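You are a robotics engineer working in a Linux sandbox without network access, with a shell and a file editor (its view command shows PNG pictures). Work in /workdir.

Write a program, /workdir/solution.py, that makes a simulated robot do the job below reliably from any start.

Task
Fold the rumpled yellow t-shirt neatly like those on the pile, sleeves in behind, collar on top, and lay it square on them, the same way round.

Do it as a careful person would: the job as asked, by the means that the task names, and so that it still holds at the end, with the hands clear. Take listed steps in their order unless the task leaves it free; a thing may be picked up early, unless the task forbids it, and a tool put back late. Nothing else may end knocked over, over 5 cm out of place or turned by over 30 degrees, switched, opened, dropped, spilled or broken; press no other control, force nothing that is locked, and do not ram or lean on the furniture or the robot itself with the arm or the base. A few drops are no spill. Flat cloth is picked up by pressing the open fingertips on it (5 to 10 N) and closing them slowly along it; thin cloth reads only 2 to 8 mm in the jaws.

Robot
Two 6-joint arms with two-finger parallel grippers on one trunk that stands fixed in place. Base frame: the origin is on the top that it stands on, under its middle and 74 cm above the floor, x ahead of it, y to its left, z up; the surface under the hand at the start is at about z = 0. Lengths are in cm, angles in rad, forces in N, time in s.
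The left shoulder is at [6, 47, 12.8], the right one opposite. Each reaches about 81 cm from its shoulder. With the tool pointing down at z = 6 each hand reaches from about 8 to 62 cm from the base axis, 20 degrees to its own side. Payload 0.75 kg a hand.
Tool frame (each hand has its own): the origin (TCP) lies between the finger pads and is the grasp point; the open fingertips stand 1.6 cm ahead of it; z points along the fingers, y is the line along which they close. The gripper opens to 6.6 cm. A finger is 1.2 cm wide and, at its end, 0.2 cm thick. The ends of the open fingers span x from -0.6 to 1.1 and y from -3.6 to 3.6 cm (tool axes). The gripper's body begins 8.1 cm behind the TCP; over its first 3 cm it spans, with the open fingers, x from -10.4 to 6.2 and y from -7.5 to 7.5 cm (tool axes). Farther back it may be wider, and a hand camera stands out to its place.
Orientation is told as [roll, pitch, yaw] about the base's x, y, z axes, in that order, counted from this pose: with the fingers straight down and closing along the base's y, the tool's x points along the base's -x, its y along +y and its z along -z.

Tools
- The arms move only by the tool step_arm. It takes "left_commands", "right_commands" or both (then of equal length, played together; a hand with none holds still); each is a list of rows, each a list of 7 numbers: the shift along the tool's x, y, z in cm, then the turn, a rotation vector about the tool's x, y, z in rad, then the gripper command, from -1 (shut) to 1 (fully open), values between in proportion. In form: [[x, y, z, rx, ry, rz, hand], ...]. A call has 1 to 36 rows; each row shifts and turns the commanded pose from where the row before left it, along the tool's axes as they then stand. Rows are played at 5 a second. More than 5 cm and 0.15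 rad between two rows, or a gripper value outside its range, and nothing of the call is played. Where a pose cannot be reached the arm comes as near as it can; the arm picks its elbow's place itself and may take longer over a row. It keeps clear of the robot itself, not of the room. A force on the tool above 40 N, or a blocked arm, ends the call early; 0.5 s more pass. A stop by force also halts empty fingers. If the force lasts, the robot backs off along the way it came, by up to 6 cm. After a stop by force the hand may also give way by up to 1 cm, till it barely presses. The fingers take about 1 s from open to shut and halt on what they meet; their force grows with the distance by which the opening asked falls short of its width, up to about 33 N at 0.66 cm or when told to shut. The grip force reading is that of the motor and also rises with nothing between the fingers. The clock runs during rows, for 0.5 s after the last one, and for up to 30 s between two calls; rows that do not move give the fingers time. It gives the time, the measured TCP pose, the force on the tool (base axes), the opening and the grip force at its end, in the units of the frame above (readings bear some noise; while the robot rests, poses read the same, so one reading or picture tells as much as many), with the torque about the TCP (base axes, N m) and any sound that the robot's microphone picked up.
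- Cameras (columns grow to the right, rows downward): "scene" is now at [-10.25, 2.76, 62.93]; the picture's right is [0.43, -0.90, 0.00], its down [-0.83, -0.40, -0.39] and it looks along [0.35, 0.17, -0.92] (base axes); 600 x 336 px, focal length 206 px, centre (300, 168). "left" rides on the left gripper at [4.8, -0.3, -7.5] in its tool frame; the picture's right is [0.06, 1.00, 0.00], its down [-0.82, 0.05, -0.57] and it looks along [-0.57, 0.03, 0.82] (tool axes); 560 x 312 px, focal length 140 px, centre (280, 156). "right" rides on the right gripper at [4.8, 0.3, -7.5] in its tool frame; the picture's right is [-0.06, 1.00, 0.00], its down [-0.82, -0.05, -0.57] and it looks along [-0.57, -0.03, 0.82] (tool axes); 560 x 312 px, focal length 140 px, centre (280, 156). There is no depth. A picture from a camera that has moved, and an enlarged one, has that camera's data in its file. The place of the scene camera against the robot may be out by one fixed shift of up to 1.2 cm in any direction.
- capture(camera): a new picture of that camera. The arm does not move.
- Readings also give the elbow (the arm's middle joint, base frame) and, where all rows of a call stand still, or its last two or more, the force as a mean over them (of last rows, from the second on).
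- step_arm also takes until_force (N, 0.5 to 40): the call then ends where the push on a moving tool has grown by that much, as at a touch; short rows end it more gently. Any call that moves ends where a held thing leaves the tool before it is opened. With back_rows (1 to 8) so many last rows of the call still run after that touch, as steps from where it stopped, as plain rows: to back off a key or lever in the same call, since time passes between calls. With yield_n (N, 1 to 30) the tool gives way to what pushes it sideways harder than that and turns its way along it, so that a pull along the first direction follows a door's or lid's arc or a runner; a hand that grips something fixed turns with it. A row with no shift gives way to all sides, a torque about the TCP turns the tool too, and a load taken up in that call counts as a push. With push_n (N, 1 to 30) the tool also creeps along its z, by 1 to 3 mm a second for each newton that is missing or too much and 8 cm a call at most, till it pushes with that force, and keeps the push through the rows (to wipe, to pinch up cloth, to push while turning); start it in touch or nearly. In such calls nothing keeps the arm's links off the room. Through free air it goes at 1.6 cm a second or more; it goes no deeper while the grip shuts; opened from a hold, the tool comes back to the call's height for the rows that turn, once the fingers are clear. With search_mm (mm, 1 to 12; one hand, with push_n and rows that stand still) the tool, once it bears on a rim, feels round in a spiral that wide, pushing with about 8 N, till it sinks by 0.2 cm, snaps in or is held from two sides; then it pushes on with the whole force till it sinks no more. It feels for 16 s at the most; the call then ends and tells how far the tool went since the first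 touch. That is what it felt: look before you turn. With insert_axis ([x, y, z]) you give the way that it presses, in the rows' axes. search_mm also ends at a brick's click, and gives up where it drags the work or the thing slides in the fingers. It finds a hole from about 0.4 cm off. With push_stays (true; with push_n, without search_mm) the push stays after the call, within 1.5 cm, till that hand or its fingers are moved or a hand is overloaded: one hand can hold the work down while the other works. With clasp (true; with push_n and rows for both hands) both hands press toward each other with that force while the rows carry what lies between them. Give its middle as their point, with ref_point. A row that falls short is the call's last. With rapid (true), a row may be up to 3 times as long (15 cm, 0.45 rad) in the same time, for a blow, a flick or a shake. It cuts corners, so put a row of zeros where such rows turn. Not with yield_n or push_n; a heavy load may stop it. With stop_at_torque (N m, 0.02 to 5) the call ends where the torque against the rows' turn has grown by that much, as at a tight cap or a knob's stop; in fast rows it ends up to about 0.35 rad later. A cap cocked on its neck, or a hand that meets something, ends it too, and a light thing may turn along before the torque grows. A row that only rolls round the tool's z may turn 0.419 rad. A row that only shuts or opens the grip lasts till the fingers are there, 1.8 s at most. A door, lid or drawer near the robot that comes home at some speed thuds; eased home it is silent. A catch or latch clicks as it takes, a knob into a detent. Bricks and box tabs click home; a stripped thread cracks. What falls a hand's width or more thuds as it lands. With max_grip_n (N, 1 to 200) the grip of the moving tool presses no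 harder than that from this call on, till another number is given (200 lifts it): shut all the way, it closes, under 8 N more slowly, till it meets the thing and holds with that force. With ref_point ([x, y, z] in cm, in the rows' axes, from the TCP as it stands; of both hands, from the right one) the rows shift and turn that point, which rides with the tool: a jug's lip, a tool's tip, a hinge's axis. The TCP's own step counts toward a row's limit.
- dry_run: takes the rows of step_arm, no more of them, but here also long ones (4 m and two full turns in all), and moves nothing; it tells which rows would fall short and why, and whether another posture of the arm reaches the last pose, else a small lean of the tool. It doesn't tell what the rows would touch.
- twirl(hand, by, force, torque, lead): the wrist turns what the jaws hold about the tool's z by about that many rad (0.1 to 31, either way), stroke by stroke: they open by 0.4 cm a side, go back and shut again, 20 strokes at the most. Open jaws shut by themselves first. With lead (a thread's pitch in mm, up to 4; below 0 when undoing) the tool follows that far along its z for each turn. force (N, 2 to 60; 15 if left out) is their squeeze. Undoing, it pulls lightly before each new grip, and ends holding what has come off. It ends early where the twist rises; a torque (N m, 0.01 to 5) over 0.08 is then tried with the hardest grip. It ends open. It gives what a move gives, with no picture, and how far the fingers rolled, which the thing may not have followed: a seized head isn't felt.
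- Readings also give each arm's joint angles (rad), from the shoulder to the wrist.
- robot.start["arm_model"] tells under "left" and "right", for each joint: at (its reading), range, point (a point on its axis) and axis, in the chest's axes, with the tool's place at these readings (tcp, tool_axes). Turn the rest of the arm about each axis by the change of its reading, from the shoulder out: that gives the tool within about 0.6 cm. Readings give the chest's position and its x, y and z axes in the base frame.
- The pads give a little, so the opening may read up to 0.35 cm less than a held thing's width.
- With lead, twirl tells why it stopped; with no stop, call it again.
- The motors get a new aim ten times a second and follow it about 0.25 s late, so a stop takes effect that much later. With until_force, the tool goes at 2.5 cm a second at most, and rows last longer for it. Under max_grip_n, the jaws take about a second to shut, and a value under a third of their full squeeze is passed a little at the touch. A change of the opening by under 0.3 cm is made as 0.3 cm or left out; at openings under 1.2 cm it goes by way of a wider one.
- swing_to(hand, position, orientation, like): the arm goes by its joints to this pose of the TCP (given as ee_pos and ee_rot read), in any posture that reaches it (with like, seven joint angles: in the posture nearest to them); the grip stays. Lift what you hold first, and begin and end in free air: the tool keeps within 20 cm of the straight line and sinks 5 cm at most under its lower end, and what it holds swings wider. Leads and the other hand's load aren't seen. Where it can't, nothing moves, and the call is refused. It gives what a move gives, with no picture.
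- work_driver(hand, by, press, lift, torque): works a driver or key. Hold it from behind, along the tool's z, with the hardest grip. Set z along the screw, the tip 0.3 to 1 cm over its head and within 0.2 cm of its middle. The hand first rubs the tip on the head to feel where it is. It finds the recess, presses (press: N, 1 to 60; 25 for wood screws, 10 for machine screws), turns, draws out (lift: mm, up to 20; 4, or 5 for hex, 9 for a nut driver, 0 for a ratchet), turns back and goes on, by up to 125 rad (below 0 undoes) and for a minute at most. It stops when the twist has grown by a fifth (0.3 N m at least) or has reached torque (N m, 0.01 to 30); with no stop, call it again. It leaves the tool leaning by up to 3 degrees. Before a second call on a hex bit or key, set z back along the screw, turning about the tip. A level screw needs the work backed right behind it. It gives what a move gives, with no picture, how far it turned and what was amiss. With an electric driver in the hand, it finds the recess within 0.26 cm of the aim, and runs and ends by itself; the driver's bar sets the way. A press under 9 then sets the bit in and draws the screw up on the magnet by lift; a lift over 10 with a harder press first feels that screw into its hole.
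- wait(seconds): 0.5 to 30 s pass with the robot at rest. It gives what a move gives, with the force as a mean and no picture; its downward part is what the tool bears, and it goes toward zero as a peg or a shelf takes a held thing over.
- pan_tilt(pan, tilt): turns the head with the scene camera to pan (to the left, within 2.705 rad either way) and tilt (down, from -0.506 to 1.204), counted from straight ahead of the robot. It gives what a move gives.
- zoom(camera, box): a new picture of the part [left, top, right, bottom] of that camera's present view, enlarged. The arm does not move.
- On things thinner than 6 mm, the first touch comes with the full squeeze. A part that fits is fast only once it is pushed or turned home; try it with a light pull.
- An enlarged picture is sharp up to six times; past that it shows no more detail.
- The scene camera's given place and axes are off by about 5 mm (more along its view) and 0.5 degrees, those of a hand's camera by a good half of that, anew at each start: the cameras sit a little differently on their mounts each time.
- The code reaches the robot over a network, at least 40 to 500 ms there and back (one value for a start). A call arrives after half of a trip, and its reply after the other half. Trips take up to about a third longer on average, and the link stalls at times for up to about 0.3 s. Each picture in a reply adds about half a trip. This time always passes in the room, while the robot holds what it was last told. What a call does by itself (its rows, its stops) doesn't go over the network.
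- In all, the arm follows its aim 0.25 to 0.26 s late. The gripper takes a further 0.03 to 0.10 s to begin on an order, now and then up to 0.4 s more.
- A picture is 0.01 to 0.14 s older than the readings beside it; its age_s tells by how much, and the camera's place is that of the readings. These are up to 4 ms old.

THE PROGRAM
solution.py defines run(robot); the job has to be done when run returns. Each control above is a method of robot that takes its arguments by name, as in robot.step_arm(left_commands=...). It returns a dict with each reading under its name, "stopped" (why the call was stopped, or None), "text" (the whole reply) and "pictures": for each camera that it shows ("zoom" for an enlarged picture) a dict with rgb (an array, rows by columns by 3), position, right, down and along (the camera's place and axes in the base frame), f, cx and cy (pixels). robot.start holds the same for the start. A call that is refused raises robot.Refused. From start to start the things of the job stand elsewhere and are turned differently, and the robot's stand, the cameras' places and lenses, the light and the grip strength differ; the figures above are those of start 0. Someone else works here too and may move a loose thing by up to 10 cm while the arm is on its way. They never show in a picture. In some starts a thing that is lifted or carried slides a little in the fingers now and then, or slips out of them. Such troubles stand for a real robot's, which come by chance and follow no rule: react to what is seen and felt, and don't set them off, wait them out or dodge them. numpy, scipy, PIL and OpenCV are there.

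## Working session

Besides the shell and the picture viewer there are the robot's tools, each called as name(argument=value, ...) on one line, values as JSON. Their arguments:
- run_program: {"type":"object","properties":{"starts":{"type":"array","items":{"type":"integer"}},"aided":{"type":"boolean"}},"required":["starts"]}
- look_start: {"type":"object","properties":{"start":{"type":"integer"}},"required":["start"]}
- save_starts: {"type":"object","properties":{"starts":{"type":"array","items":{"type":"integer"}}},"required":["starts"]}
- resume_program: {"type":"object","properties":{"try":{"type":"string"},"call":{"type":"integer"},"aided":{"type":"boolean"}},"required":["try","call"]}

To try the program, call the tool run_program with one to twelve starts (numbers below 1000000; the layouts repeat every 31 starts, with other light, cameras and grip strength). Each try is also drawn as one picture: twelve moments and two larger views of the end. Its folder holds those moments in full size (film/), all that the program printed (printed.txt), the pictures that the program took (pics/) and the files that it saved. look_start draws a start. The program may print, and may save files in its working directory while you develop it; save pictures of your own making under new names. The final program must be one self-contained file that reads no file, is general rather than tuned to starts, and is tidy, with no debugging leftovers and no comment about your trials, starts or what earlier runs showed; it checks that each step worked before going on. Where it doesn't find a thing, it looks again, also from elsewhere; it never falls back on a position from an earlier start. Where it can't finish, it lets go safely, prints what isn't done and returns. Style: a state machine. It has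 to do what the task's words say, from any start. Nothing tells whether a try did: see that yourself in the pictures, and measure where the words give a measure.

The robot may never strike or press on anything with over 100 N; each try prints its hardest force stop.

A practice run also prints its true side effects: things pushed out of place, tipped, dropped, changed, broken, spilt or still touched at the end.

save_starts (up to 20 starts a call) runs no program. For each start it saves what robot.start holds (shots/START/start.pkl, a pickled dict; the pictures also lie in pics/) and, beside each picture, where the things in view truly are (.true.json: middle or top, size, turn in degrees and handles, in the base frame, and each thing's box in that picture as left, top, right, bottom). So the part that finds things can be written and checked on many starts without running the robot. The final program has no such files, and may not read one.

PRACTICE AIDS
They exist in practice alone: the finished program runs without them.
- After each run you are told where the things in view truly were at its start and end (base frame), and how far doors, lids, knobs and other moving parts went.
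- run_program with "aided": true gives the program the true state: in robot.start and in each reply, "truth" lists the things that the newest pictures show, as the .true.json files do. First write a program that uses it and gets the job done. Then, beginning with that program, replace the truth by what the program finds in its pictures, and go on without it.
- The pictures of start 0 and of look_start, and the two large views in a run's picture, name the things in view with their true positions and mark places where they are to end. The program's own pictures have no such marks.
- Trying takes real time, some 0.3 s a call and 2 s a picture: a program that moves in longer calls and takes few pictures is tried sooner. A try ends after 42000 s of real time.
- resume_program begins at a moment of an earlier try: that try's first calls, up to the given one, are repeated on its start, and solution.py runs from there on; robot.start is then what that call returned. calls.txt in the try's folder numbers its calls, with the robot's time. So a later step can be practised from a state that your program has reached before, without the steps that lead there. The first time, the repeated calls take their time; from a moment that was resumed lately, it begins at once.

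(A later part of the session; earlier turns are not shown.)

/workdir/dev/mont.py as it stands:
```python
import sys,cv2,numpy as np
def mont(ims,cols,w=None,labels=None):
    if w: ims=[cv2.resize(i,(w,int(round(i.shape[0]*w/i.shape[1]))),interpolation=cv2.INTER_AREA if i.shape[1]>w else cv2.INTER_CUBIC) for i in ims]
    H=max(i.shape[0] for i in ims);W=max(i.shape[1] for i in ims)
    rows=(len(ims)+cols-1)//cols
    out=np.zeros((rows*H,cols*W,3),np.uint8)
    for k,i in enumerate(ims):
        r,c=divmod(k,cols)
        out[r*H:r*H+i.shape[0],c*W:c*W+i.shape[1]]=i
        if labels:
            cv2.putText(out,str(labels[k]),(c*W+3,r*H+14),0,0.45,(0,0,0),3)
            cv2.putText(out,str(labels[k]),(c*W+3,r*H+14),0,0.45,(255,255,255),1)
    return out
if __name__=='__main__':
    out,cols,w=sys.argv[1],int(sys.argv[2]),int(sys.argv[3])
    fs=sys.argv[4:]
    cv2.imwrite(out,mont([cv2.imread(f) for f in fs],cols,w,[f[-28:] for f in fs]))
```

View /workdir/view/a.png

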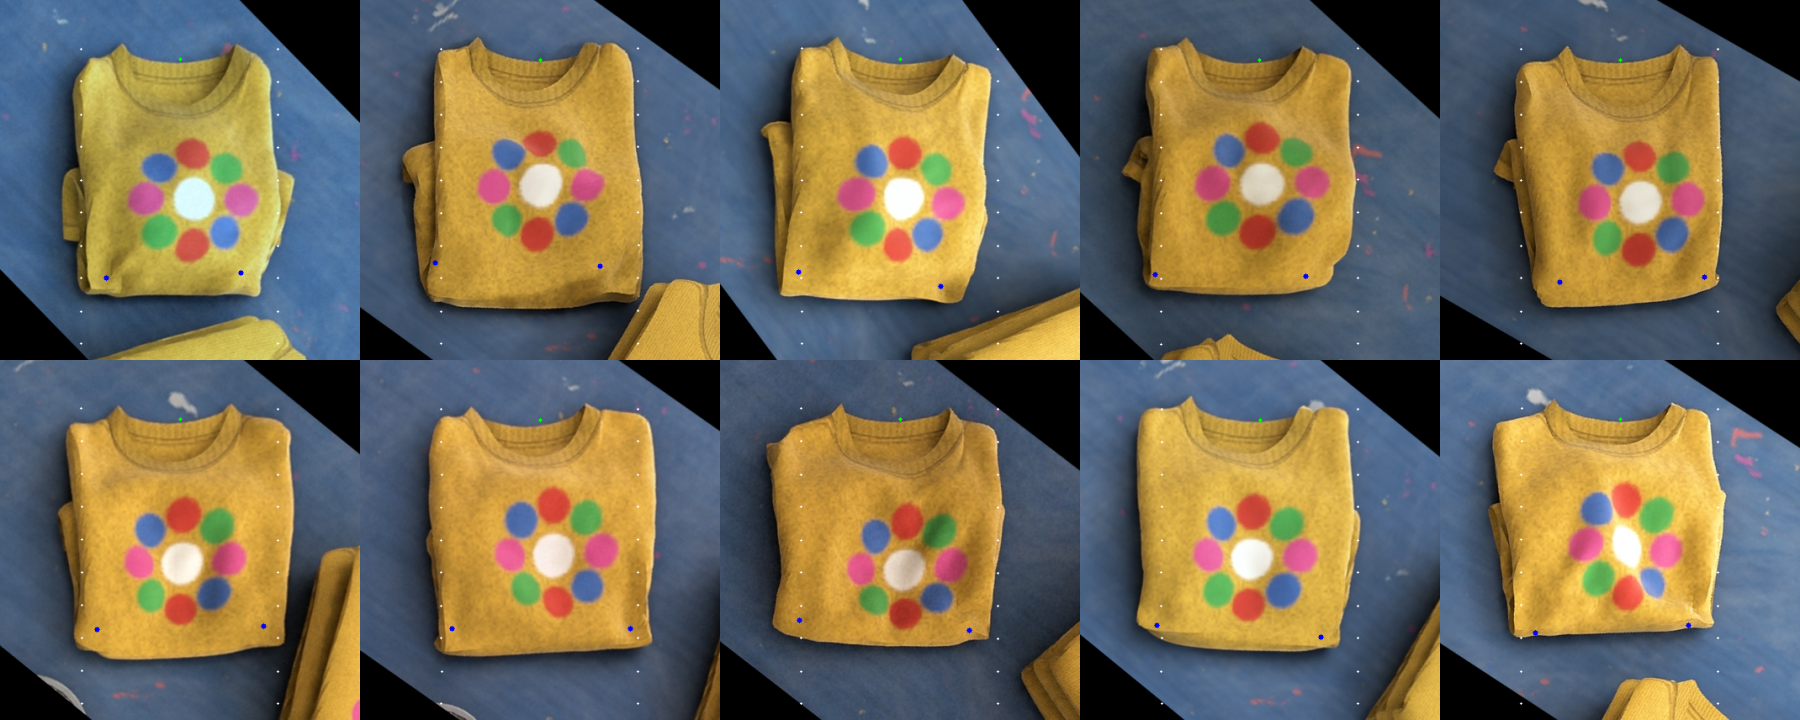

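```bash
cd /workdir; cat > /tmp/half.py <<'EOF'
import sys,re,json,numpy as np,math
np.set_printoptions(precision=1,suppress=True,linewidth=200)
def vec(s): return np.array([float(x) for x in s.split()])
for d in sys.argv[1:]:
    L=open(f'runs/{d}/log.txt').read().split('\n'); i=[k for k,l in enumerate(L) if l.endswith('FOLD_IN_HALF')][0]
    st=[eval(l.split(' ',1)[1]) for l in open(f'runs/{d}/states.txt')]; F=[s for s in st if s['last_move']=='FOLD_IN_HALF'][0]['laid_in']
    o=np.array(F[:2]); v=np.array([math.cos(F[2]),math.sin(F[2])]); u=np.array([v[1],-v[0]]); loc=lambda p:np.array([p[:2]@u,p[:2]@v,p[2]])
    print(d,'ang %.0f'%math.degrees(F[2]),re.search(r'\{.*\}',L[i+1])[0])
    for l in L[i+1:i+12]:
        if 'carry' in l:
            m=re.findall(r'([lr]) \[(.*?)\] lag\[(.*?)\] w(\S+)',l)
            print('    ',' | '.join('%s %s lag%s w%s'%(s,loc(vec(p)-(*o,0)),loc(vec(g)),w) for s,p,g,w in m))
        if 'laid' in l: break
EOF
python /tmp/half.py 027_start{38,46,47,57,74} 026_start{56,45}
```

```text
027_start38 ang 50 {'l': [(-40, 35), (-40, 36), (-40, 36)], 'r': [(120, 50), (90, 60), (90, 36)]}
     l [ -7.9 -10.1  11.4] lag[-0.4 -0.2 -1.1] w0.30 | r [  5.2 -10.2  11.4] lag[ 0.3 -0.3 -1.1] w0.26
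     l [ -7.9 -38.7   8.1] lag[-0.2  0.7 -0.9] w0.30 | r [  5.6 -39.3   9. ] lag[0.7 0.2 0. ] w0.22
     l [ -7.6 -44.8   1.5] lag[-0.1  0.8 -0.8] w0.30 | r [  4.8 -45.2   1.2] lag[ 0.3 -0.1 -0.2] w0.22
027_start46 ang 36 {'l': [(-54, 30), (-54, 36), (-54, 36)], 'r': [(116, 45), (96, 60), (96, 36)]}
     l [ -8.5 -10.2  12.4] lag[-0.4 -0.2 -0.1] w0.22 | r [  6.9 -10.4  12.2] lag[-0.4 -0.5 -0.3] w0.33
     l [ -8.1 -38.8   9. ] lag[-0.   0.6  0. ] w0.22 | r [  7.4 -39.6   9.3] lag[ 0.3 -0.1  0.3] w0.33
     l [ -8.3 -44.6   1.3] lag[-0.1  1.1 -0.2] w0.22 | r [  6.9 -44.9   1.8] lag[-0.1 -0.1  0.6] w0.30
027_start47 ang 49 {'l': [(-41, 35), (-41, 36), (-41, 36)], 'r': [(-51, 30), (-51, 60), (-51, 12)]}
     l [-7.9 -9.8 11.3] lag[-0.4  0.  -1.2] w0.22 | r [  6.1 -10.2  10.4] lag[ 0.3 -0.4 -2.1] w0.20
     l [ -7.7 -38.5   8.3] lag[-0.2  0.7 -0.7] w0.22 | r [  6.1 -39.1   9. ] lag[ 0.4  0.2 -0. ] w0.20
     l [ -7.4 -44.6   1.6] lag[-0.   0.9 -0.6] w0.22 | r [  5.7 -45.    1.3] lag[ 0.4 -0.  -0.2] w0.20
027_start57 ang 44 {'l': [(-46, 30), (-46, 36), (-46, 36)], 'r': [(114, 50), (114, 72), (114, 36)]}
     l [-8.1 -9.9 11.3] lag[-0.6 -0.2 -1.2] w0.19 | r [  6.5 -10.   11.4] lag[ 0.1 -0.2 -1.1] w0.22
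     l [ -7.9 -38.6   8.5] lag[-0.4  0.6 -0.5] w0.19 | r [  6.5 -39.3   8.1] lag[ 0.1 -0.1 -0.9] w0.22
     l [ -7.5 -44.5   1.5] lag[-0.2  0.9 -0.5] w0.19 | r [  6.3 -44.8   2.2] lag[ 0.1 -0.2 -0.2] w0.22
027_start74 ang 35 {'l': [(-55, 30), (-55, 36), (-55, 36)], 'r': [(115, 45), (115, 60), (125, 48)]}
     l [ -7.3 -10.4  12.2] lag[-0.1 -0.3 -0.3] w0.20 | r [  6.1 -10.6  10.4] lag[ 0.2 -0.5 -2.1] w0.24
     l [ -7.1 -39.3   8.9] lag[ 0.1  0.3 -0.1] w0.20 | r [  6.1 -39.5   8.7] lag[ 0.3  0.2 -0.3] w0.24
     l [ -7.2 -44.6   1.6] lag[0.2 0.7 0. ] w0.20 | r [  6.1 -45.4   1.1] lag[ 0.4 -0.1 -0.6] w0.24
026_start56 ang 38 {'l': [(-52, 30), (-52, 36), (-52, 36)], 'r': [(-62, 30), (-62, 60), (-62, 12)]}
     l [-7.7 -9.5 12.1] lag[-0.  -0.4 -0.4] w0.20 | r [ 7.4 -9.6 11.4] lag[-0.2 -0.5 -1.1] w0.36
     l [ -7.8 -37.9   8.6] lag[-0.2  0.8 -0.4] w0.20 | r [  8.  -38.4   9.1] lag[0.2 0.3 0.1] w0.36
     l [ -7.8 -44.4   1.7] lag[-0.3  0.5 -0.2] w0.18 | r [  7.5 -43.9   1.7] lag[0.1 0.6 0.3] w0.36
026_start45 ang 37 {'l': [(-53, 30), (-53, 36), (-53, 36)], 'r': [(-63, 30), (-63, 60), (-63, 12)]}
     l [-8.9 -9.2 12.1] lag[-0.2 -0.4 -0.4] w0.18 | r [ 6.1 -9.  12.3] lag[-0.2 -0.2 -0.2] w0.22
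     l [ -8.9 -37.6   8.8] lag[-0.2  0.6 -0.2] w0.18 | r [  6.2 -38.    9.3] lag[-0.1  0.2  0.3] w0.18
     l [ -8.6 -43.4   1.5] lag[-0.   1.  -0.3] w0.18 | r [  6.4 -43.8   1.4] lag[0.  0.2 0.2] w0.18
```

```bash
cd /workdir; cat > /tmp/pin.py <<'EOF'
import sys,re,glob
for d in sorted(glob.glob('runs/02[67]_start*')):
    L=open(d+'/log.txt').read().split('\n'); o=[]
    for i,l in enumerate(L):
        if re.search(r'FOLD_(FIRST|SECOND)_SIDE$',l):
            s='F' if 'FIRST' in l else 'S'; ws=[]
            for m in L[i+1:i+22]:
                if 'press' in m: ws.append(m.split()[1]+':'+'/'.join(re.findall(r'W0(\S+?)(?:>| |$)',m))+' F'+re.findall(r'F(-?\d+)',m)[-1])
                if 'laid' in m: ws.append('laid '+'/'.join(re.findall(r' w0(\S+)',m)))
                if 'look area' in m:
                    t=re.search(r'hem\(r (\S+).*side-1\((.*?) r (\S+).*side1\((.*?) r (\S+)',m); ws.append('r%s,%s,%s'%(t[1],t[3],t[5]) if t else '?'); break
            o.append(s+' '+' '.join(ws))
    if o: print(d[5:],' | '.join(o))
EOF
python /tmp/pin.py
```

```text
026_start12 F l:.48 F11 r:.52 F12 laid .30/.26 r0.08,0.06,0.07 | S l:.44 F11 r:.41 F7 laid .37/.41 r0.15,0.18,0.07
026_start36 F l:.52 F11 r:.44 F10 laid .20/.20 r0.49,0.07,0.26 | S l:.52 F9 r:.48 F10 laid .28/.24 r0.37,0.59,0.30 | F l:.56 F13 r:.36 F13 laid .32/.32 r0.18,0.25,0.09 | S l:.44 F13 r:.56 F10 laid .20/.28 r0.27,0.14,0.55
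026_start40 F l:.00/.25 F12 r:.15/.28 F13 laid .22/.25 r0.13,0.08,0.17 | S l:.68 F12 r:.28 F10 laid .31/.25 r0.10,0.31,0.13
026_start45 F l:.59 F9 r:.41 F10 laid .26/.33 r0.21,0.07,0.15 | S l:.55 F12 r:.30 F9 laid .30/.26 r0.13,0.26,0.23
026_start52 F l:.48 F9 r:.46 F12 laid .29/.21 r0.14,0.16,0.08 | S l:.61 F11 r:.63 F12 laid .36/.21 r0.37,0.10,0.18
026_start55 F l:.20 F9 r:.50 F9 laid .20/.22 r0.76,0.48,0.18 | F l:.59 F11 r:.50 F12 laid .22/.22 r0.67,0.27,0.15 | F l:.31 F11 r:.52 F10 laid .29/.24 r0.65,0.32,0.15
026_start56 F l:.56 F10 r:.48 F9 laid .28/.40 r0.12,0.07,0.09 | S l:.48 F9 r:.40 F9 laid .42/.36 r0.09,0.15,0.10
026_start58 F l:.29 F11 r:.51 F12 laid .27/.23 r0.67,0.19,0.19
026_start60 F l:.57 F10 r:.67 F8 laid .23/.27 r0.12,0.13,0.10 | S l:.55 F10 r:.23 F9 laid .44/.23 r0.20,0.33,0.13
027_start35 F l:.31 F11 r:.56 F10 ?
027_start38 F l:.22 F11 r:.37 F9 laid .22/.33 r0.09,0.04,0.29 | S l:.44 F11 r:.26 F11 laid .41/.22 r0.04,0.29,0.09
027_start42 F l:.45 F10 r:.27 F10 laid .25/.21 r1.05,0.25,0.70 | F l:.53/.53/.53/.53/.52/.52 F10 r:.00/.84 F8 laid .44/.40 r0.94,0.23,0.68
027_start46 F l:.44 F11 r:.41 F10 laid .30/.37 r0.10,0.04,0.20 | S l:.33 F8 r:.44 F12 laid .33/.37 r0.18,0.31,0.28
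027_start47 F l:.29 F9 r:.24 F9 laid .26/.20 r0.17,0.05,0.33 | S l:.68/.68/.68/.68/.32/.32 F10 r:.15/.24 F10 laid .32/.26 r0.11,0.18,0.12
027_start50 F r:.41 F11 l:.52 F9 laid .38/.20 r0.34,0.33,0.17 | S l:.20 F9 r:.46 F12 laid .20/.26 r0.08,0.98,0.37 | F r:.55 F10 l:.46 F13 laid .26/.26 r1.03,1.05,0.16
027_start57 F l:.58 F10 r:.35 F9 laid .29/.32 r0.19,0.11,0.26 | S l:.45 F12 r:.61 F11 laid .38/.22 r0.06,0.34,0.12
027_start70 F l:.35 F11 r:.55 F9 laid .32/.21 r0.98,0.85,0.17 | F l:.39 F12 r:.53 F10 laid .39/.23 r0.97,0.63,0.14
027_start74 F l:.37 F12 r:.44 F11 laid .37/.27 r0.13,0.03,0.27 | S l:.37 F12 r:.37 F12 laid .34/.34 r0.15,0.38,0.08
027_start87 F l:.52 F12 r:.22 F11 laid .26/.18 r0.18,0.34,0.23 | S l:.48 F10 r:.22 F10 laid .44/.22 r0.19,1.06,0.19 | F l:.52 F11 r:.55 F12 laid .22/.26 r0.99,0.49,0.04
```

```bash
cd /workdir; ls runs | tail -70 | tr '\n' ' '; ls runs/020* runs/018* runs/021* runs/022* runs/025* | grep -E '^d|runs' | tr '\n' ' '
```

```text
017_start14 017_start2 017_start21 017_start24 017_start25 017_start27 017_start29 017_start5 017_start8 017_start9 018_start25 019_start25 020_start25 021_start25 022_start25 023_start25 024_start25 025_start25 026_start12 026_start33 026_start34 026_start36 026_start39 026_start40 026_start45 026_start52 026_start55 026_start56 026_start58 026_start60 027_start32 027_start35 027_start38 027_start42 027_start46 027_start47 027_start49 027_start50 027_start57 027_start70 027_start74 027_start87 fake_start0 fake_start1 fake_start10 fake_start11 fake_start12 fake_start13 fake_start14 fake_start15 fake_start16 fake_start17 fake_start18 fake_start19 fake_start2 fake_start21 fake_start23 fake_start24 fake_start25 fake_start26 fake_start27 fake_start28 fake_start29 fake_start3 fake_start30 fake_start4 fake_start5 fake_start7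 fake_start8 fake_start9 runs/018_start25: runs/020_start25: d01_look_lay_on_pile.png d02_grip.png d03_grip_left.png d04_grip_right.png d05_grip.png d06_grip_left.png d07_grip_right.png d08_held.png d09_held_left.png d10_held_right.png d11_held.png d12_held_left.png d13_held_right.png d14_held.png d15_held.png d16_held.png d17_setback.png d18_look_give_up.png runs/021_start25: d01_look_lay_on_pile.png d02_grip.png d03_grip_left.png d04_grip.png d05_grip_left.png d06_grip.png d07_grip_right.png d08_grip.png d09_grip_right.png d10_held.png d11_held_left.png d12_held_right.png d13_held.png d14_held_left.png d15_held_right.png d16_held.png d17_held.png d18_held.png d19_end.png d20_side.png runs/022_start25: d01_look_lay_on_pile.png d02_grip_left.png d03_grip_left.png d04_grip_left.png d05_grip_left.png d06_grip_right.png d07_grip_right.png d08_grip_right.png d09_held.png d10_held_left.png d11_held_right.png d12_held.png d13_held_left.png d14_held_right.png d15_held.png d16_held.png d17_held.png d18_end.png d19_side.png runs/025_start25: d01_look_lay_on_pile.png d02_grip_left.png d03_grip_right.png d04_held.png d05_held_left.png d06_held_right.png d07_held.png d08_held_left.png d09_held_right.png d10_held.png d11_held.png d12_end.png d13_side.png 
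```

```bash
cd /workdir; python - <<'EOF'
import sys,glob,cv2; sys.path.insert(0,'dev')
from mont import mont
fs=[f'runs/020_start25/{n}.png' for n in 'd01_look_lay_on_pile d08_held d11_held d12_held_left d14_held d15_held d16_held d18_look_give_up'.split()]+[f'runs/025_start25/{n}.png' for n in 'd01_look_lay_on_pile d04_held d05_held_left d07_held d08_held_left d10_held d11_held d12_end'.split()]
cv2.imwrite('view/a.png',mont([cv2.resize(cv2.imread(f),(330,330)) for f in fs],4,None,[f[5:8]+f[-18:-4] for f in fs]))
EOF
grep -E 'truth|press|carry' runs/020_start25/log.txt | cut -c1-200
```

```text
       truth  neck (-0.0 -0.3 0.2) own (-5.7 -42.4 0.2) (0.5 -41.9 0.2) (-8.2 -7.8 0.1) (3.7 -7.4 1.1) top 2.5 open 0.5 corners (7.5 0.3 0.6) (-10.2 -2.0 1.1) (-9.9 -41.6 0.8) (8.2 -41.4 0.9)
     press l r=40 tilt=30 z2.9 F3>z0.8 F12>z0.7 F13 e[-0.4 -0.4] W0.48 12s
     press r r=53 tilt=30 z2.6 F3>z0.3 F6>z0.2 F10 e[0.1 0. ] W0.67 12s
     press l r=43 tilt=38 z2.0 F1>z1.5 F1 e[-0.   0.2] W0.52 8s
     press r r=55 tilt=38 z1.8 F3>z1.1 F1 e[-0.2 -0.1] W0.44 8s
     carry [19] 176s/311 l [26.3 10.  22.5] lag[-0.   0.5 -1.5] w0.52 q[ 1.1 -0.2  1.9  0.   0.8 -0. ] | r [30.2  2.3 22. ] lag[ 0.1  0.1 -2. ] w0.41 q[ 0.9  0.5  1.   0.6  1.4 -1.1]
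       truth hands(0.0 0.0 22.2) neck (1.0 2.7 1.2) own (-8.1 -2.6 4.7) (8.6 -0.9 2.7) (-2.3 -1.2 3.8) (0.7 0.9 5.3) top 24.3 open 0.12 
     carry [25] 182s/451 l [ 35.4 -12.2  25.5] lag[ 0.5  0.3 -1.7] w0.52 q[ 1.1  0.5  1.   0.1  0.8 -0.1] | r [ 38.3 -20.3  26.1] lag[ 0.1  0.2 -1.1] w0.41 q[ 0.4  0.2  1.4  0.7  1.6 -1.5]
       truth hands(0.0 0.0 25.8) neck (3.7 2.0 4.9) own (-5.5 -2.2 7.0) (9.3 -1.0 6.9) (-0.8 -2.1 7.7) (2.1 0.9 8.7) top 28.4 open 0.11 
     carry [29] 185s/521 l [ 30.5 -14.3  18.9] lag[ 0.2  0.1 -1.6] w0.52 q[ 1.2  0.6  1.  -0.   0.8  0. ] | r [ 33.4 -22.5  19.5] lag[-0.1 -0.1 -1. ] w0.41 q[ 0.4 -0.   1.8  0.7  1.4 -1.7]
       truth hands(0.0 0.0 19.2) neck (2.4 6.9 0.2) own (-7.2 2.5 3.9) (9.4 3.1 2.1) (-1.6 3.5 4.8) (1.3 6.7 3.3) top 21.6 open 0.16 
     carry [31] 188s/653 l [ 17.8 -19.5  10.3] lag[ 0.7  0.3 -1.4] w0.48 q[ 1.6  0.8  0.9 -0.8  0.9  0.5] | r [ 20.6 -27.7  10.8] lag[-0.  -0.1 -0.3] w0.41 q[ 0.3 -0.5  2.6  0.8  1.  -2.1]
       truth hands(0.0 0.0 10.6) neck (0.1 18.4 4.6) own (-10.5 13.6 6.5) (8.5 17.0 6.2) (-4.0 16.3 6.7) (-0.3 16.0 7.5) top 12.8 open 0.28 
     carry [33] 189s/768 l [ 15.4 -20.4   7.8] lag[ 0.6  0.5 -1.4] w0.48 q[ 1.6  0.8  0.9 -0.7  0.9  0.3] | r [ 18.6 -28.5   7.9] lag[-0.2 -0.1 -0.1] w0.41 q[ 0.3 -0.5  2.7  0.9  1.  -2.2]
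       truth hands(0.0 0.0 7.9) neck (0.1 19.9 5.8) own (-10.1 14.5 6.6) (8.8 18.2 7.1) (-3.8 17.1 6.8) (-0.1 16.3 7.7) top 10.4 open 0.29 
```

View /workdir/view/a.png

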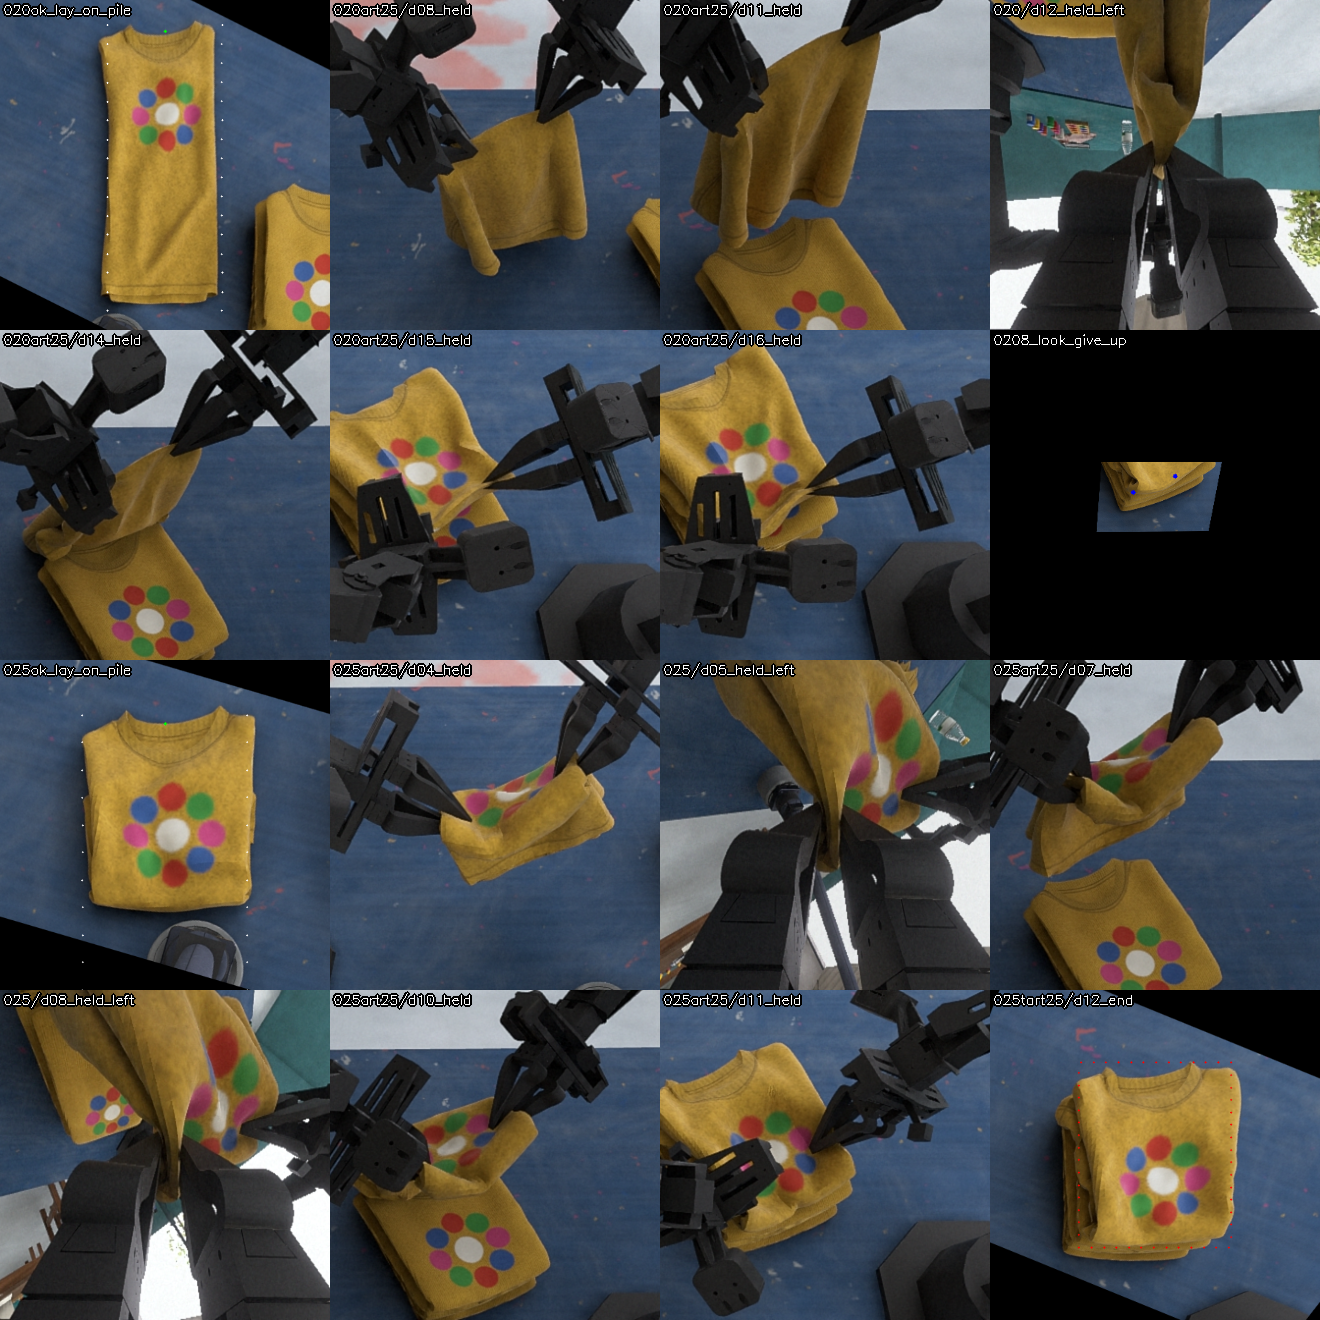

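```bash
cd /workdir; for s in 025_start25 026_start{56,40,12,45,60}; do echo == $s; awk '/LAY_ON_PILE$/{p=1} p&&/truth/{print}' runs/$s/log.txt | sed -e 's/corners.*//' -e 's/ *truth *//' | cut -c1-170; done; sed -n 1,60p src/a_geometry.py
```

```text
== 025_start25
hands(0.0 0.0 23.0) neck (2.8 5.4 10.5) own (-8.1 2.9 9.5) (6.0 2.7 10.7) (-4.0 3.6 13.4) (5.8 5.2 17.2) top 27.5 open 0.15 
hands(0.0 0.0 23.0) neck (3.2 5.3 10.6) own (-7.7 2.1 9.1) (6.5 2.9 11.0) (-3.7 3.1 13.0) (5.8 5.2 17.5) top 27.6 open 0.14 
hands(0.0 0.0 14.7) neck (1.3 9.5 3.3) own (-9.6 5.9 5.9) (3.9 8.2 4.5) (-4.6 5.4 6.4) (4.9 7.6 9.4) top 18.4 open 0.18 
hands(0.0 0.0 7.6) neck (-0.3 15.1 6.4) own (-11.2 11.5 6.5) (3.6 14.8 6.7) (-5.8 9.7 7.4) (4.2 9.5 9.4) top 11.3 open 0.25 
neck (0.1 10.1 6.4) own (-10.9 6.7 6.3) (3.8 9.5 6.6) (-5.8 4.8 7.3) (4.5 4.3 9.0) top 10.3 open 0.27 
== 026_start56
hands(0.0 0.0 22.7) neck (0.2 5.2 8.1) own (-6.6 2.7 9.9) (4.8 4.2 9.4) (-2.5 4.6 12.7) (2.8 5.8 13.5) top 26.7 open 0.14 
hands(0.0 0.0 23.6) neck (2.1 5.2 8.7) own (-5.3 3.0 9.3) (6.3 3.9 10.7) (-1.1 4.5 12.6) (3.9 5.8 14.1) top 28.0 open 0.14 
hands(0.0 0.0 14.9) neck (0.7 10.3 2.2) own (-5.9 7.4 4.4) (5.0 9.9 4.0) (-2.0 8.1 6.8) (2.9 8.9 7.0) top 18.9 open 0.19 
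hands(0.0 0.0 7.5) neck (-0.8 16.7 6.4) own (-8.3 13.3 6.4) (3.8 15.3 7.3) (-3.0 11.1 7.0) (2.0 12.0 7.8) top 11.1 open 0.27 
neck (-0.3 10.9 6.4) own (-7.8 7.8 6.4) (4.3 9.5 7.3) (-2.6 5.4 7.0) (2.4 6.2 7.7) top 9.9 open 0.29 
== 026_start40
hands(0.0 0.0 23.1) neck (-1.2 5.8 10.6) own (-7.8 1.4 10.2) (5.3 1.3 13.1) (-1.7 4.4 13.3) (1.2 6.3 16.9) top 27.9 open 0.16 
hands(0.0 0.0 23.4) neck (0.1 5.4 10.0) own (-6.6 1.0 9.0) (6.3 1.3 13.2) (-0.6 4.4 12.9) (1.8 6.1 16.6) top 28.0 open 0.17 
hands(0.0 0.0 14.5) neck (-2.1 9.0 2.9) own (-7.5 5.0 6.6) (4.9 7.1 6.1) (-2.6 8.3 6.2) (0.7 8.3 8.9) top 17.9 open 0.2 
hands(0.0 0.0 7.7) neck (-1.8 14.9 6.5) own (-8.1 12.7 7.6) (5.5 12.9 7.1) (-2.1 11.4 8.8) (1.1 10.0 8.6) top 11.5 open 0.26 
neck (-1.5 9.7 6.4) own (-7.8 7.8 7.5) (5.8 7.9 7.1) (-1.9 6.4 8.7) (1.2 4.8 8.6) top 10.7 open 0.28 
== 026_start12
hands(0.0 0.0 22.4) neck (0.1 5.9 10.1) own (-8.2 3.4 8.9) (8.9 1.0 9.1) (-3.9 5.2 13.7) (-1.4 5.7 14.1) top 25.9 open 0.17 
hands(0.0 0.0 22.8) neck (1.8 5.2 9.9) own (-6.2 1.9 6.6) (10.5 0.5 11.3) (-2.4 4.0 12.6) (-1.1 5.1 12.8) top 27.6 open 0.16 
hands(0.0 0.0 13.4) neck (0.0 10.7 3.8) own (-5.8 7.4 5.2) (9.2 5.4 3.3) (-3.3 8.1 7.4) (-3.7 9.7 6.8) top 17.7 open 0.22 
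hands(0.0 0.0 7.7) neck (-1.4 15.4 7.6) own (-8.5 14.2 6.1) (9.6 14.7 5.7) (-4.4 10.5 7.1) (-4.8 11.9 8.0) top 11.0 open 0.27 
neck (-1.3 10.1 7.6) own (-8.7 9.1 6.4) (10.0 9.3 5.6) (-4.4 5.4 7.0) (-4.8 6.5 8.2) top 10.4 open 0.28 
== 026_start45
hands(0.0 0.0 22.9) neck (-1.7 6.2 9.9) own (-6.7 4.3 8.8) (6.1 1.6 10.6) (-4.3 5.2 14.0) (1.3 6.3 15.0) top 26.3 open 0.17 
hands(0.0 0.0 23.4) neck (-1.7 5.6 9.9) own (-7.0 2.8 8.8) (7.4 1.8 11.3) (-3.7 4.3 12.9) (0.5 5.7 15.0) top 26.3 open 0.16 
hands(0.0 0.0 14.8) neck (-1.4 10.6 3.6) own (-6.3 9.1 2.9) (7.6 6.3 6.5) (-3.3 9.4 6.8) (0.4 8.9 8.6) top 17.6 open 0.2 
hands(0.0 0.0 7.4) neck (-1.9 15.8 7.1) own (-7.5 16.1 7.3) (7.0 12.7 7.0) (-3.7 12.4 8.4) (-0.1 11.0 9.5) top 10.7 open 0.26 
neck (-1.3 10.5 6.9) own (-6.9 11.2 7.3) (7.6 7.3 6.7) (-3.3 7.3 8.2) (0.4 5.7 9.3) top 10.0 open 0.27 
== 026_start60
hands(0.0 0.0 23.0) neck (-0.7 5.5 11.3) own (-6.5 -1.0 19.8) (4.7 2.6 9.4) (-4.8 5.2 18.0) (1.5 6.2 16.3) top 27.1 open 0.16 
hands(0.0 0.0 23.6) neck (-1.1 5.1 12.1) own (-6.2 -1.2 20.8) (5.7 2.4 10.3) (-5.0 4.8 17.6) (0.7 5.9 16.7) top 27.8 open 0.15 
hands(0.0 0.0 14.0) neck (-0.1 8.6 3.6) own (-5.2 -0.2 11.0) (5.1 6.8 4.7) (-4.6 6.3 8.6) (1.6 7.0 9.1) top 18.3 open 0.18 
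hands(0.0 0.0 8.2) neck (-0.2 14.0 6.7) own (-5.5 1.3 6.4) (6.3 14.1 7.7) (-5.0 7.8 8.0) (1.2 8.5 8.9) top 12.2 open 0.24 
neck (-0.5 9.3 6.4) own (-5.7 -3.3 6.4) (6.3 9.5 7.2) (-5.2 3.2 8.1) (1.1 4.1 8.8) top 11.4 open 0.26 
import contextlib
import enum
import functools
import itertools
import math

import cv2
import numpy as np
from scipy.optimize import least_squares
from scipy.spatial.transform import Rotation

SIDES = ("left", "right")
OTHER = {"left": "right", "right": "left"}
SIGN = {"left": 1.0, "right": -1.0}
UP = np.array([0.0, 0.0, 1.0])
QUARTER = math.pi / 2

# The robot (cm, rad).
SHOULDER = {side: np.array([6.0, 47.0 * SIGN[side], 12.8]) for side in SIDES}
UPPER_ARM, FOREARM, HAND = 30.6, 30.0, 21.6
WRIST_REACH, WRIST_BEND, STOOP = 59.0, 2.08, 1.2
TOOL_DOWN = np.diag([-1.0, 1.0, -1.0])
FULL_OPENING = 6.6
FINGERTIP = np.array([0.25, 0.0, 1.6])
GRIPPER_HULL = np.array(
    [[6.2, 0, -7], [2.5, 7.5, -8.1], [2.5, -7.5, -8.1], [-2.5, 7.5, -8.1], [-2.5, -7.5, -8.1],
     [2.5, 0, -8.1], [2, 4, -4], [2, -4, -4], [-10.4, 2.5, -8.1], [-10.4, -2.5, -8.1],
     [-13, 0, -12], [4, 0, -14], [4, 4, -20], [4, -4, -20]]) - FINGERTIP
POST_FOOT, POST_TOP = np.array([1.0, 0.0, 0.0]), np.array([-16.0, 0.0, 52.0])
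HEAD, HEAD_RADIUS = np.array([-14.0, 0.0, 61.0]), 9.0
POST_RADIUS, POST_FOOT_RADIUS, ARM_FOOT_RADIUS = 2.5, 5.0, 10.7


class Setback(Exception):
    """A step did not work; the job looks again and goes on from what it sees."""


class OutOfReach(Setback):
    """The hands cannot do a step where the shirt lies."""


# ---------------------------------------------------------------- geometry

def unit(vector):
    vector = np.asarray(vector, float)
    return vector / (np.linalg.norm(vector, axis=-1, keepdims=True) + 1e-9)


def heading(vector):
    return math.atan2(vector[1], vector[0])


def direction(angle):
    return np.stack([np.cos(angle), np.sin(angle)], -1)


def wrapped(angle, period=2 * math.pi):
    return (angle + period / 2) % period - period / 2
```

```bash
cd /workdir; grep -E '^ *(60|61|62)\b' runs/027_start35/calls.txt | cut -c1-300; sed -n '60,62p' runs/027_start35/times.txt;  sed -n '68,72p' runs/027_start32/times.txt; grep -h 'TEXT' runs/0{1[2-9],2[0-7]}_*/log.txt | sed 's/ *TEXT [0-9]* //' | grep 'reach' | cut -c1-260 | sort | uniq | head -14; sed -n 60,167p src/a_geometry.py | grep -A22 'def arm_posture'; grep -A14 'def within_reach' src/a_geometry.py; cat dev/puppet.py
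```

```text
60 102.2 s step_arm
61 103.9 s step_arm
62 104.0 s capture
60 step_arm 8 2.2 73
61 step_arm 8 1.7 49
62 capture 0 0.0 4
68 step_arm 9 2.5 135
69 step_arm 8 1.3 55
70 capture 0 0.0 3
71 wait 0 1.2 37
72 step_arm 7 2.5 86
left hand out of reach, approached as far as the arm can: row 12 (row 12: the arm would meet the robot's body; short by 3.4 cm and 0.052 rad)
left hand out of reach, approached as far as the arm can: row 12 (row 12: the arm would meet the robot's body; short by 3.6 cm and 0.052 rad)
left hand out of reach, approached as far as the arm can: row 12 (row 12: the arm would meet the robot's body; short by 3.7 cm and 0.052 rad)
left hand out of reach, approached as far as the arm can: row 12 (row 12: the arm would meet the robot's body; short by 4.5 cm and 0.07 rad)
left hand out of reach, approached as far as the arm can: row 3 (row 3: the arm would meet the robot's body; short by 1.5 cm and 0.017 rad)
left hand out of reach, approached as far as the arm can: row 3 (row 3: the arm would meet the robot's body; short by 1.6 cm and 0.017 rad)
left hand out of reach, approached as far as the arm can: row 3 (row 3: the arm would meet the robot's body; short by 1.7 cm and 0.017 rad)
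left hand out of reach, approached as far as the arm can: row 3 (row 3: the arm would meet the robot's body; short by 1.9 cm and 0.017 rad)
left hand out of reach, approached as far as the arm can: row 5 (row 5: the arm would meet the robot's body; short by 0.5 cm and 0.017 rad)
left hand out of reach, approached as far as the arm can: row 6 (row 6: the arm would meet the robot's body; short by 0.3 cm and 0.0 rad)
left hand out of reach, approached as far as the arm can: row 6 (row 6: the arm would meet the robot's body; short by 0.4 cm and 0.0 rad) / the left forearm leant on something, up to 5 N
left hand out of reach, approached as far as the arm can: row 7 (row 7: the arm is stretched; short by 1.3 cm and 0.0 rad)
right hand out of reach, approached as far as the arm can: row 1 (row 1: joint 5 at its end (1 is at the shoulder); short by 1.0 cm and 0.122 rad)
right hand out of reach, approached as far as the arm can: row 1 (row 1: joint 5 at its end (1 is at the shoulder); short by 1.0 cm and 0.14 rad)
def arm_posture(side, point, axes):
    """Shoulder-to-wrist distance, upper arm's stoop, wrist's bend and forearm's direction for poses."""
    wrist = point - HAND * axes[..., 2] - SHOULDER[side]
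    span = np.linalg.norm(wrist, axis=-1)
    inner = np.arccos(np.clip((span ** 2 + FOREARM ** 2 - UPPER_ARM ** 2) / (2 * span * FOREARM), -1, 1))
    slope = np.arctan2(np.hypot(wrist[..., 0], wrist[..., 1]), wrist[..., 2])
    forearm = at_height(unit(wrist[..., :2]) * np.sin(slope + inner)[..., None], np.cos(slope + inner))
    return span, slope - inner, np.arccos(np.clip((forearm * axes[..., 2]).sum(-1), -1, 1)), forearm


def within_reach(side, point, axes):
    """The nearest pose that the arm holds without stretching out or overbending its wrist."""
    for _ in range(400):
        span, stoop, bend, _ = arm_posture(side, point, axes)
        if span <= WRIST_REACH and stoop <= STOOP and bend <= WRIST_BEND:
            break
        away = unit(point - SHOULDER[side])
        if axes[:, 2] @ away > 0.9:
            point = point - 0.1 * away
        else:
            axes = turn(0.01 * unit(np.cross(axes[:, 2], away))) @ axes
    return point, axes

def within_reach(side, point, axes):
    """The nearest pose that the arm holds without stretching out or overbending its wrist."""
    for _ in range(400):
        span, stoop, bend, _ = arm_posture(side, point, axes)
        if span <= WRIST_REACH and stoop <= STOOP and bend <= WRIST_BEND:
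            break
        away = unit(point - SHOULDER[side])
        if axes[:, 2] @ away > 0.9:
            point = point - 0.1 * away
        else:
            axes = turn(0.01 * unit(np.cross(axes[:, 2], away))) @ axes
    return point, axes


def post_distance(points):


class Puppet:
    """Paints a make-believe shirt into the pictures and lifts low poses clear of the real one."""
    def __init__(S, r, air, V):
        S.r = r; S.air = air; S.V = V; S.Refused = r.Refused; S.shape = None; S.mark = None; S.cmd = {}; S.shut = {}; S.start = S.fix(dict(r.start)); S.heap = None
        for s in SIDES: S.sync(s, S.start)
    def up(S, p): return p + UP * 9 * np.clip(1 - p[2] / 25, 0, 1) * S.air
    def down(S, p): return p - UP * 9 * np.clip(1 - (p[2] - 9) / 16, 0, 1) * S.air
    def axes(S, o, s): return Rotation.from_euler('xyz', o[s + '_ee_rot']).as_matrix() @ TOOL_DOWN
    def sync(S, s, o): S.cmd[s] = np.array(o[s + '_ee_pos'], float), S.axes(o, s)
    def fix(S, o):
        for s in SIDES:
            if s + '_ee_pos' in o: o[s + '_ee_pos'] = S.down(np.array(o[s + '_ee_pos'], float)).tolist()
            if S.shut.get(s) and s + '_grip_width' in o: o[s + '_grip_width'] = 1.2
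        return o
    def pan_tilt(S, **k): return S.fix(S.r.pan_tilt(**k))
    def wait(S, **k):
        o = S.fix(S.r.wait(**k))
        for s in SIDES: S.sync(s, o)
        return o
    def swing_to(S, **k):
        o = S.fix(S.r.swing_to(**k)); S.cmd[k['hand']] = np.array(k['position']), Rotation.from_euler('xyz', k['orientation']).as_matrix() @ TOOL_DOWN; return o
    def step_arm(S, **k):
        for s in SIDES:
            rows = []
            for r in k.get(s + '_commands', []):
                p, R = S.cmd[s]; q = p + R @ r[:3]; d = R.T @ (S.up(q) - S.up(p)); rows.append([*d.tolist(), *r[3:]]); S.cmd[s] = q, R @ turn(r[3:6]); S.shut[s] = r[6] == -1
            if rows: k[s + '_commands'] = rows
        return S.fix(S.r.step_arm(**k))
    def paint(S, p):
        p = dict(p); v = View(p); im = v.rgb.copy()
        if S.shape is not None:
            m = widened(yellow(im) & ~v.covered_by(S.pile.corners(1.2)), 9) & ~v.covered_by(S.pile.corners(1.2)); ring = widened(m, 15) & ~m & ~v.covered_by(S.pile.corners(1.2))
            if m.any(): im[widened(m, 9) & ~v.covered_by(S.pile.corners(1.2))] = np.median(im[ring], 0)
            for poly in S.shape: cv2.fillPoly(im, [np.round(16 * (v.pixel(at_height(poly, .5)) - .5)).astype(np.int32)], (220, 170, 50), cv2.LINE_AA, 4)
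            off = S.table.top.distance(v.on_plane(np.stack(np.indices(im.shape[:2])[::-1], -1) + .5, .5 * UP, UP)) > 0.2; im[off] = v.rgb[off]
            if S.mark is not None: cv2.fillPoly(im, [v.pixel(at_height(S.mark + 4.4 * direction(np.linspace(0, 6.28, 30)), .5)).astype(np.int32)], (200, 60, 120))
        p['rgb'] = im; return p
    def capture(S, **k): o = S.fix(S.r.capture(**k)); o['pictures'] = {c: S.paint(p) for c, p in o['pictures'].items()}; return o
    def zoom(S, **k): o = S.fix(S.r.zoom(**k)); o['pictures'] = {c: S.paint(p) for c, p in o['pictures'].items()}; return o
    def planned(S, job, best): S.pile = job.eyes.pile; S.table = job.eyes.table
    def trail(S, side, F): S.first = side; S.mark = None; S.shape = [F.world([(-1, 0), (1, 0), (7, -25), (5, -41), (0, -45), (-7, -30)])]
    def after(S, st, job):
        G = job.laid_in; O = resampled(OUTLINE, .4)
        if st is State.SHAKE_OUT:
            e = {s: job.plan.legs[-1][s][-1][0][:2] for s in SIDES}; a, b = e[S.first], e[OTHER[S.first]]; back = unit(job.plan.legs[-1][S.first][0][0][:2] - a)
            g = 1 if np.cross(at_height(b - a, 0), at_height(back, 0))[2] > 0 else -1; c, h = np.array([-23. * g, -12]), np.array([13.5 * g, -41.5])
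            F = Frame((0, 0), heading(b - a) - heading(Frame((0, 0), 0).world(h - c))); F = Frame((a + b) / 2 - F.world((c + h) / 2), F.angle); W = F.world(O); d = (W - a) @ back
            S.shape = [W - np.minimum(d, 0)[:, None] * back, W - (np.maximum(d, 0) + 2 * np.minimum(d, 0))[:, None] * back]; S.mark = F.world((0, -12)) if g > 0 else None; S.flip = g < 0
        elif st in (State.LAY_BY_SHOULDERS, State.LAY_BY_HEM):
            if st is State.LAY_BY_SHOULDERS and (S.flip or S.V.get('hem')): O[:, 1] = np.minimum(O[:, 1], -4)
            S.shape = [G.world(O)]; S.mark = G.world((0, -14.6))
        elif st in (State.FOLD_FIRST_SIDE, State.FOLD_SECOND_SIDE):
            for w in job.folded: O[:, 0] = w * np.minimum(w * O[:, 0], 9.0 + O[:, 1] / 33)
            S.shape = [G.world(O)]; S.mark = G.world((0, -14.6))
        elif st is State.FOLD_IN_HALF:
            O[:, 0] = np.clip(O[:, 0], -9.2, 9.2); O[:, 1] = np.maximum(O[:, 1], -21.5); G = G.moved((0, -HALF_FOLD_TRAVEL)); S.shape = [G.world(O)]; S.mark = G.world((0, -14.6))
        elif st is State.SHIFT_PACKET:
            (s, w), = job.plan.legs[0].items(); d = (w[-1][0] - job.plan.starts[s][0])[:2]; S.shape = [S.shape[0] + d]; S.mark = S.mark + d
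        elif st in (State.LAY_ON_PILE,): S.shape = []; S.mark = None
```

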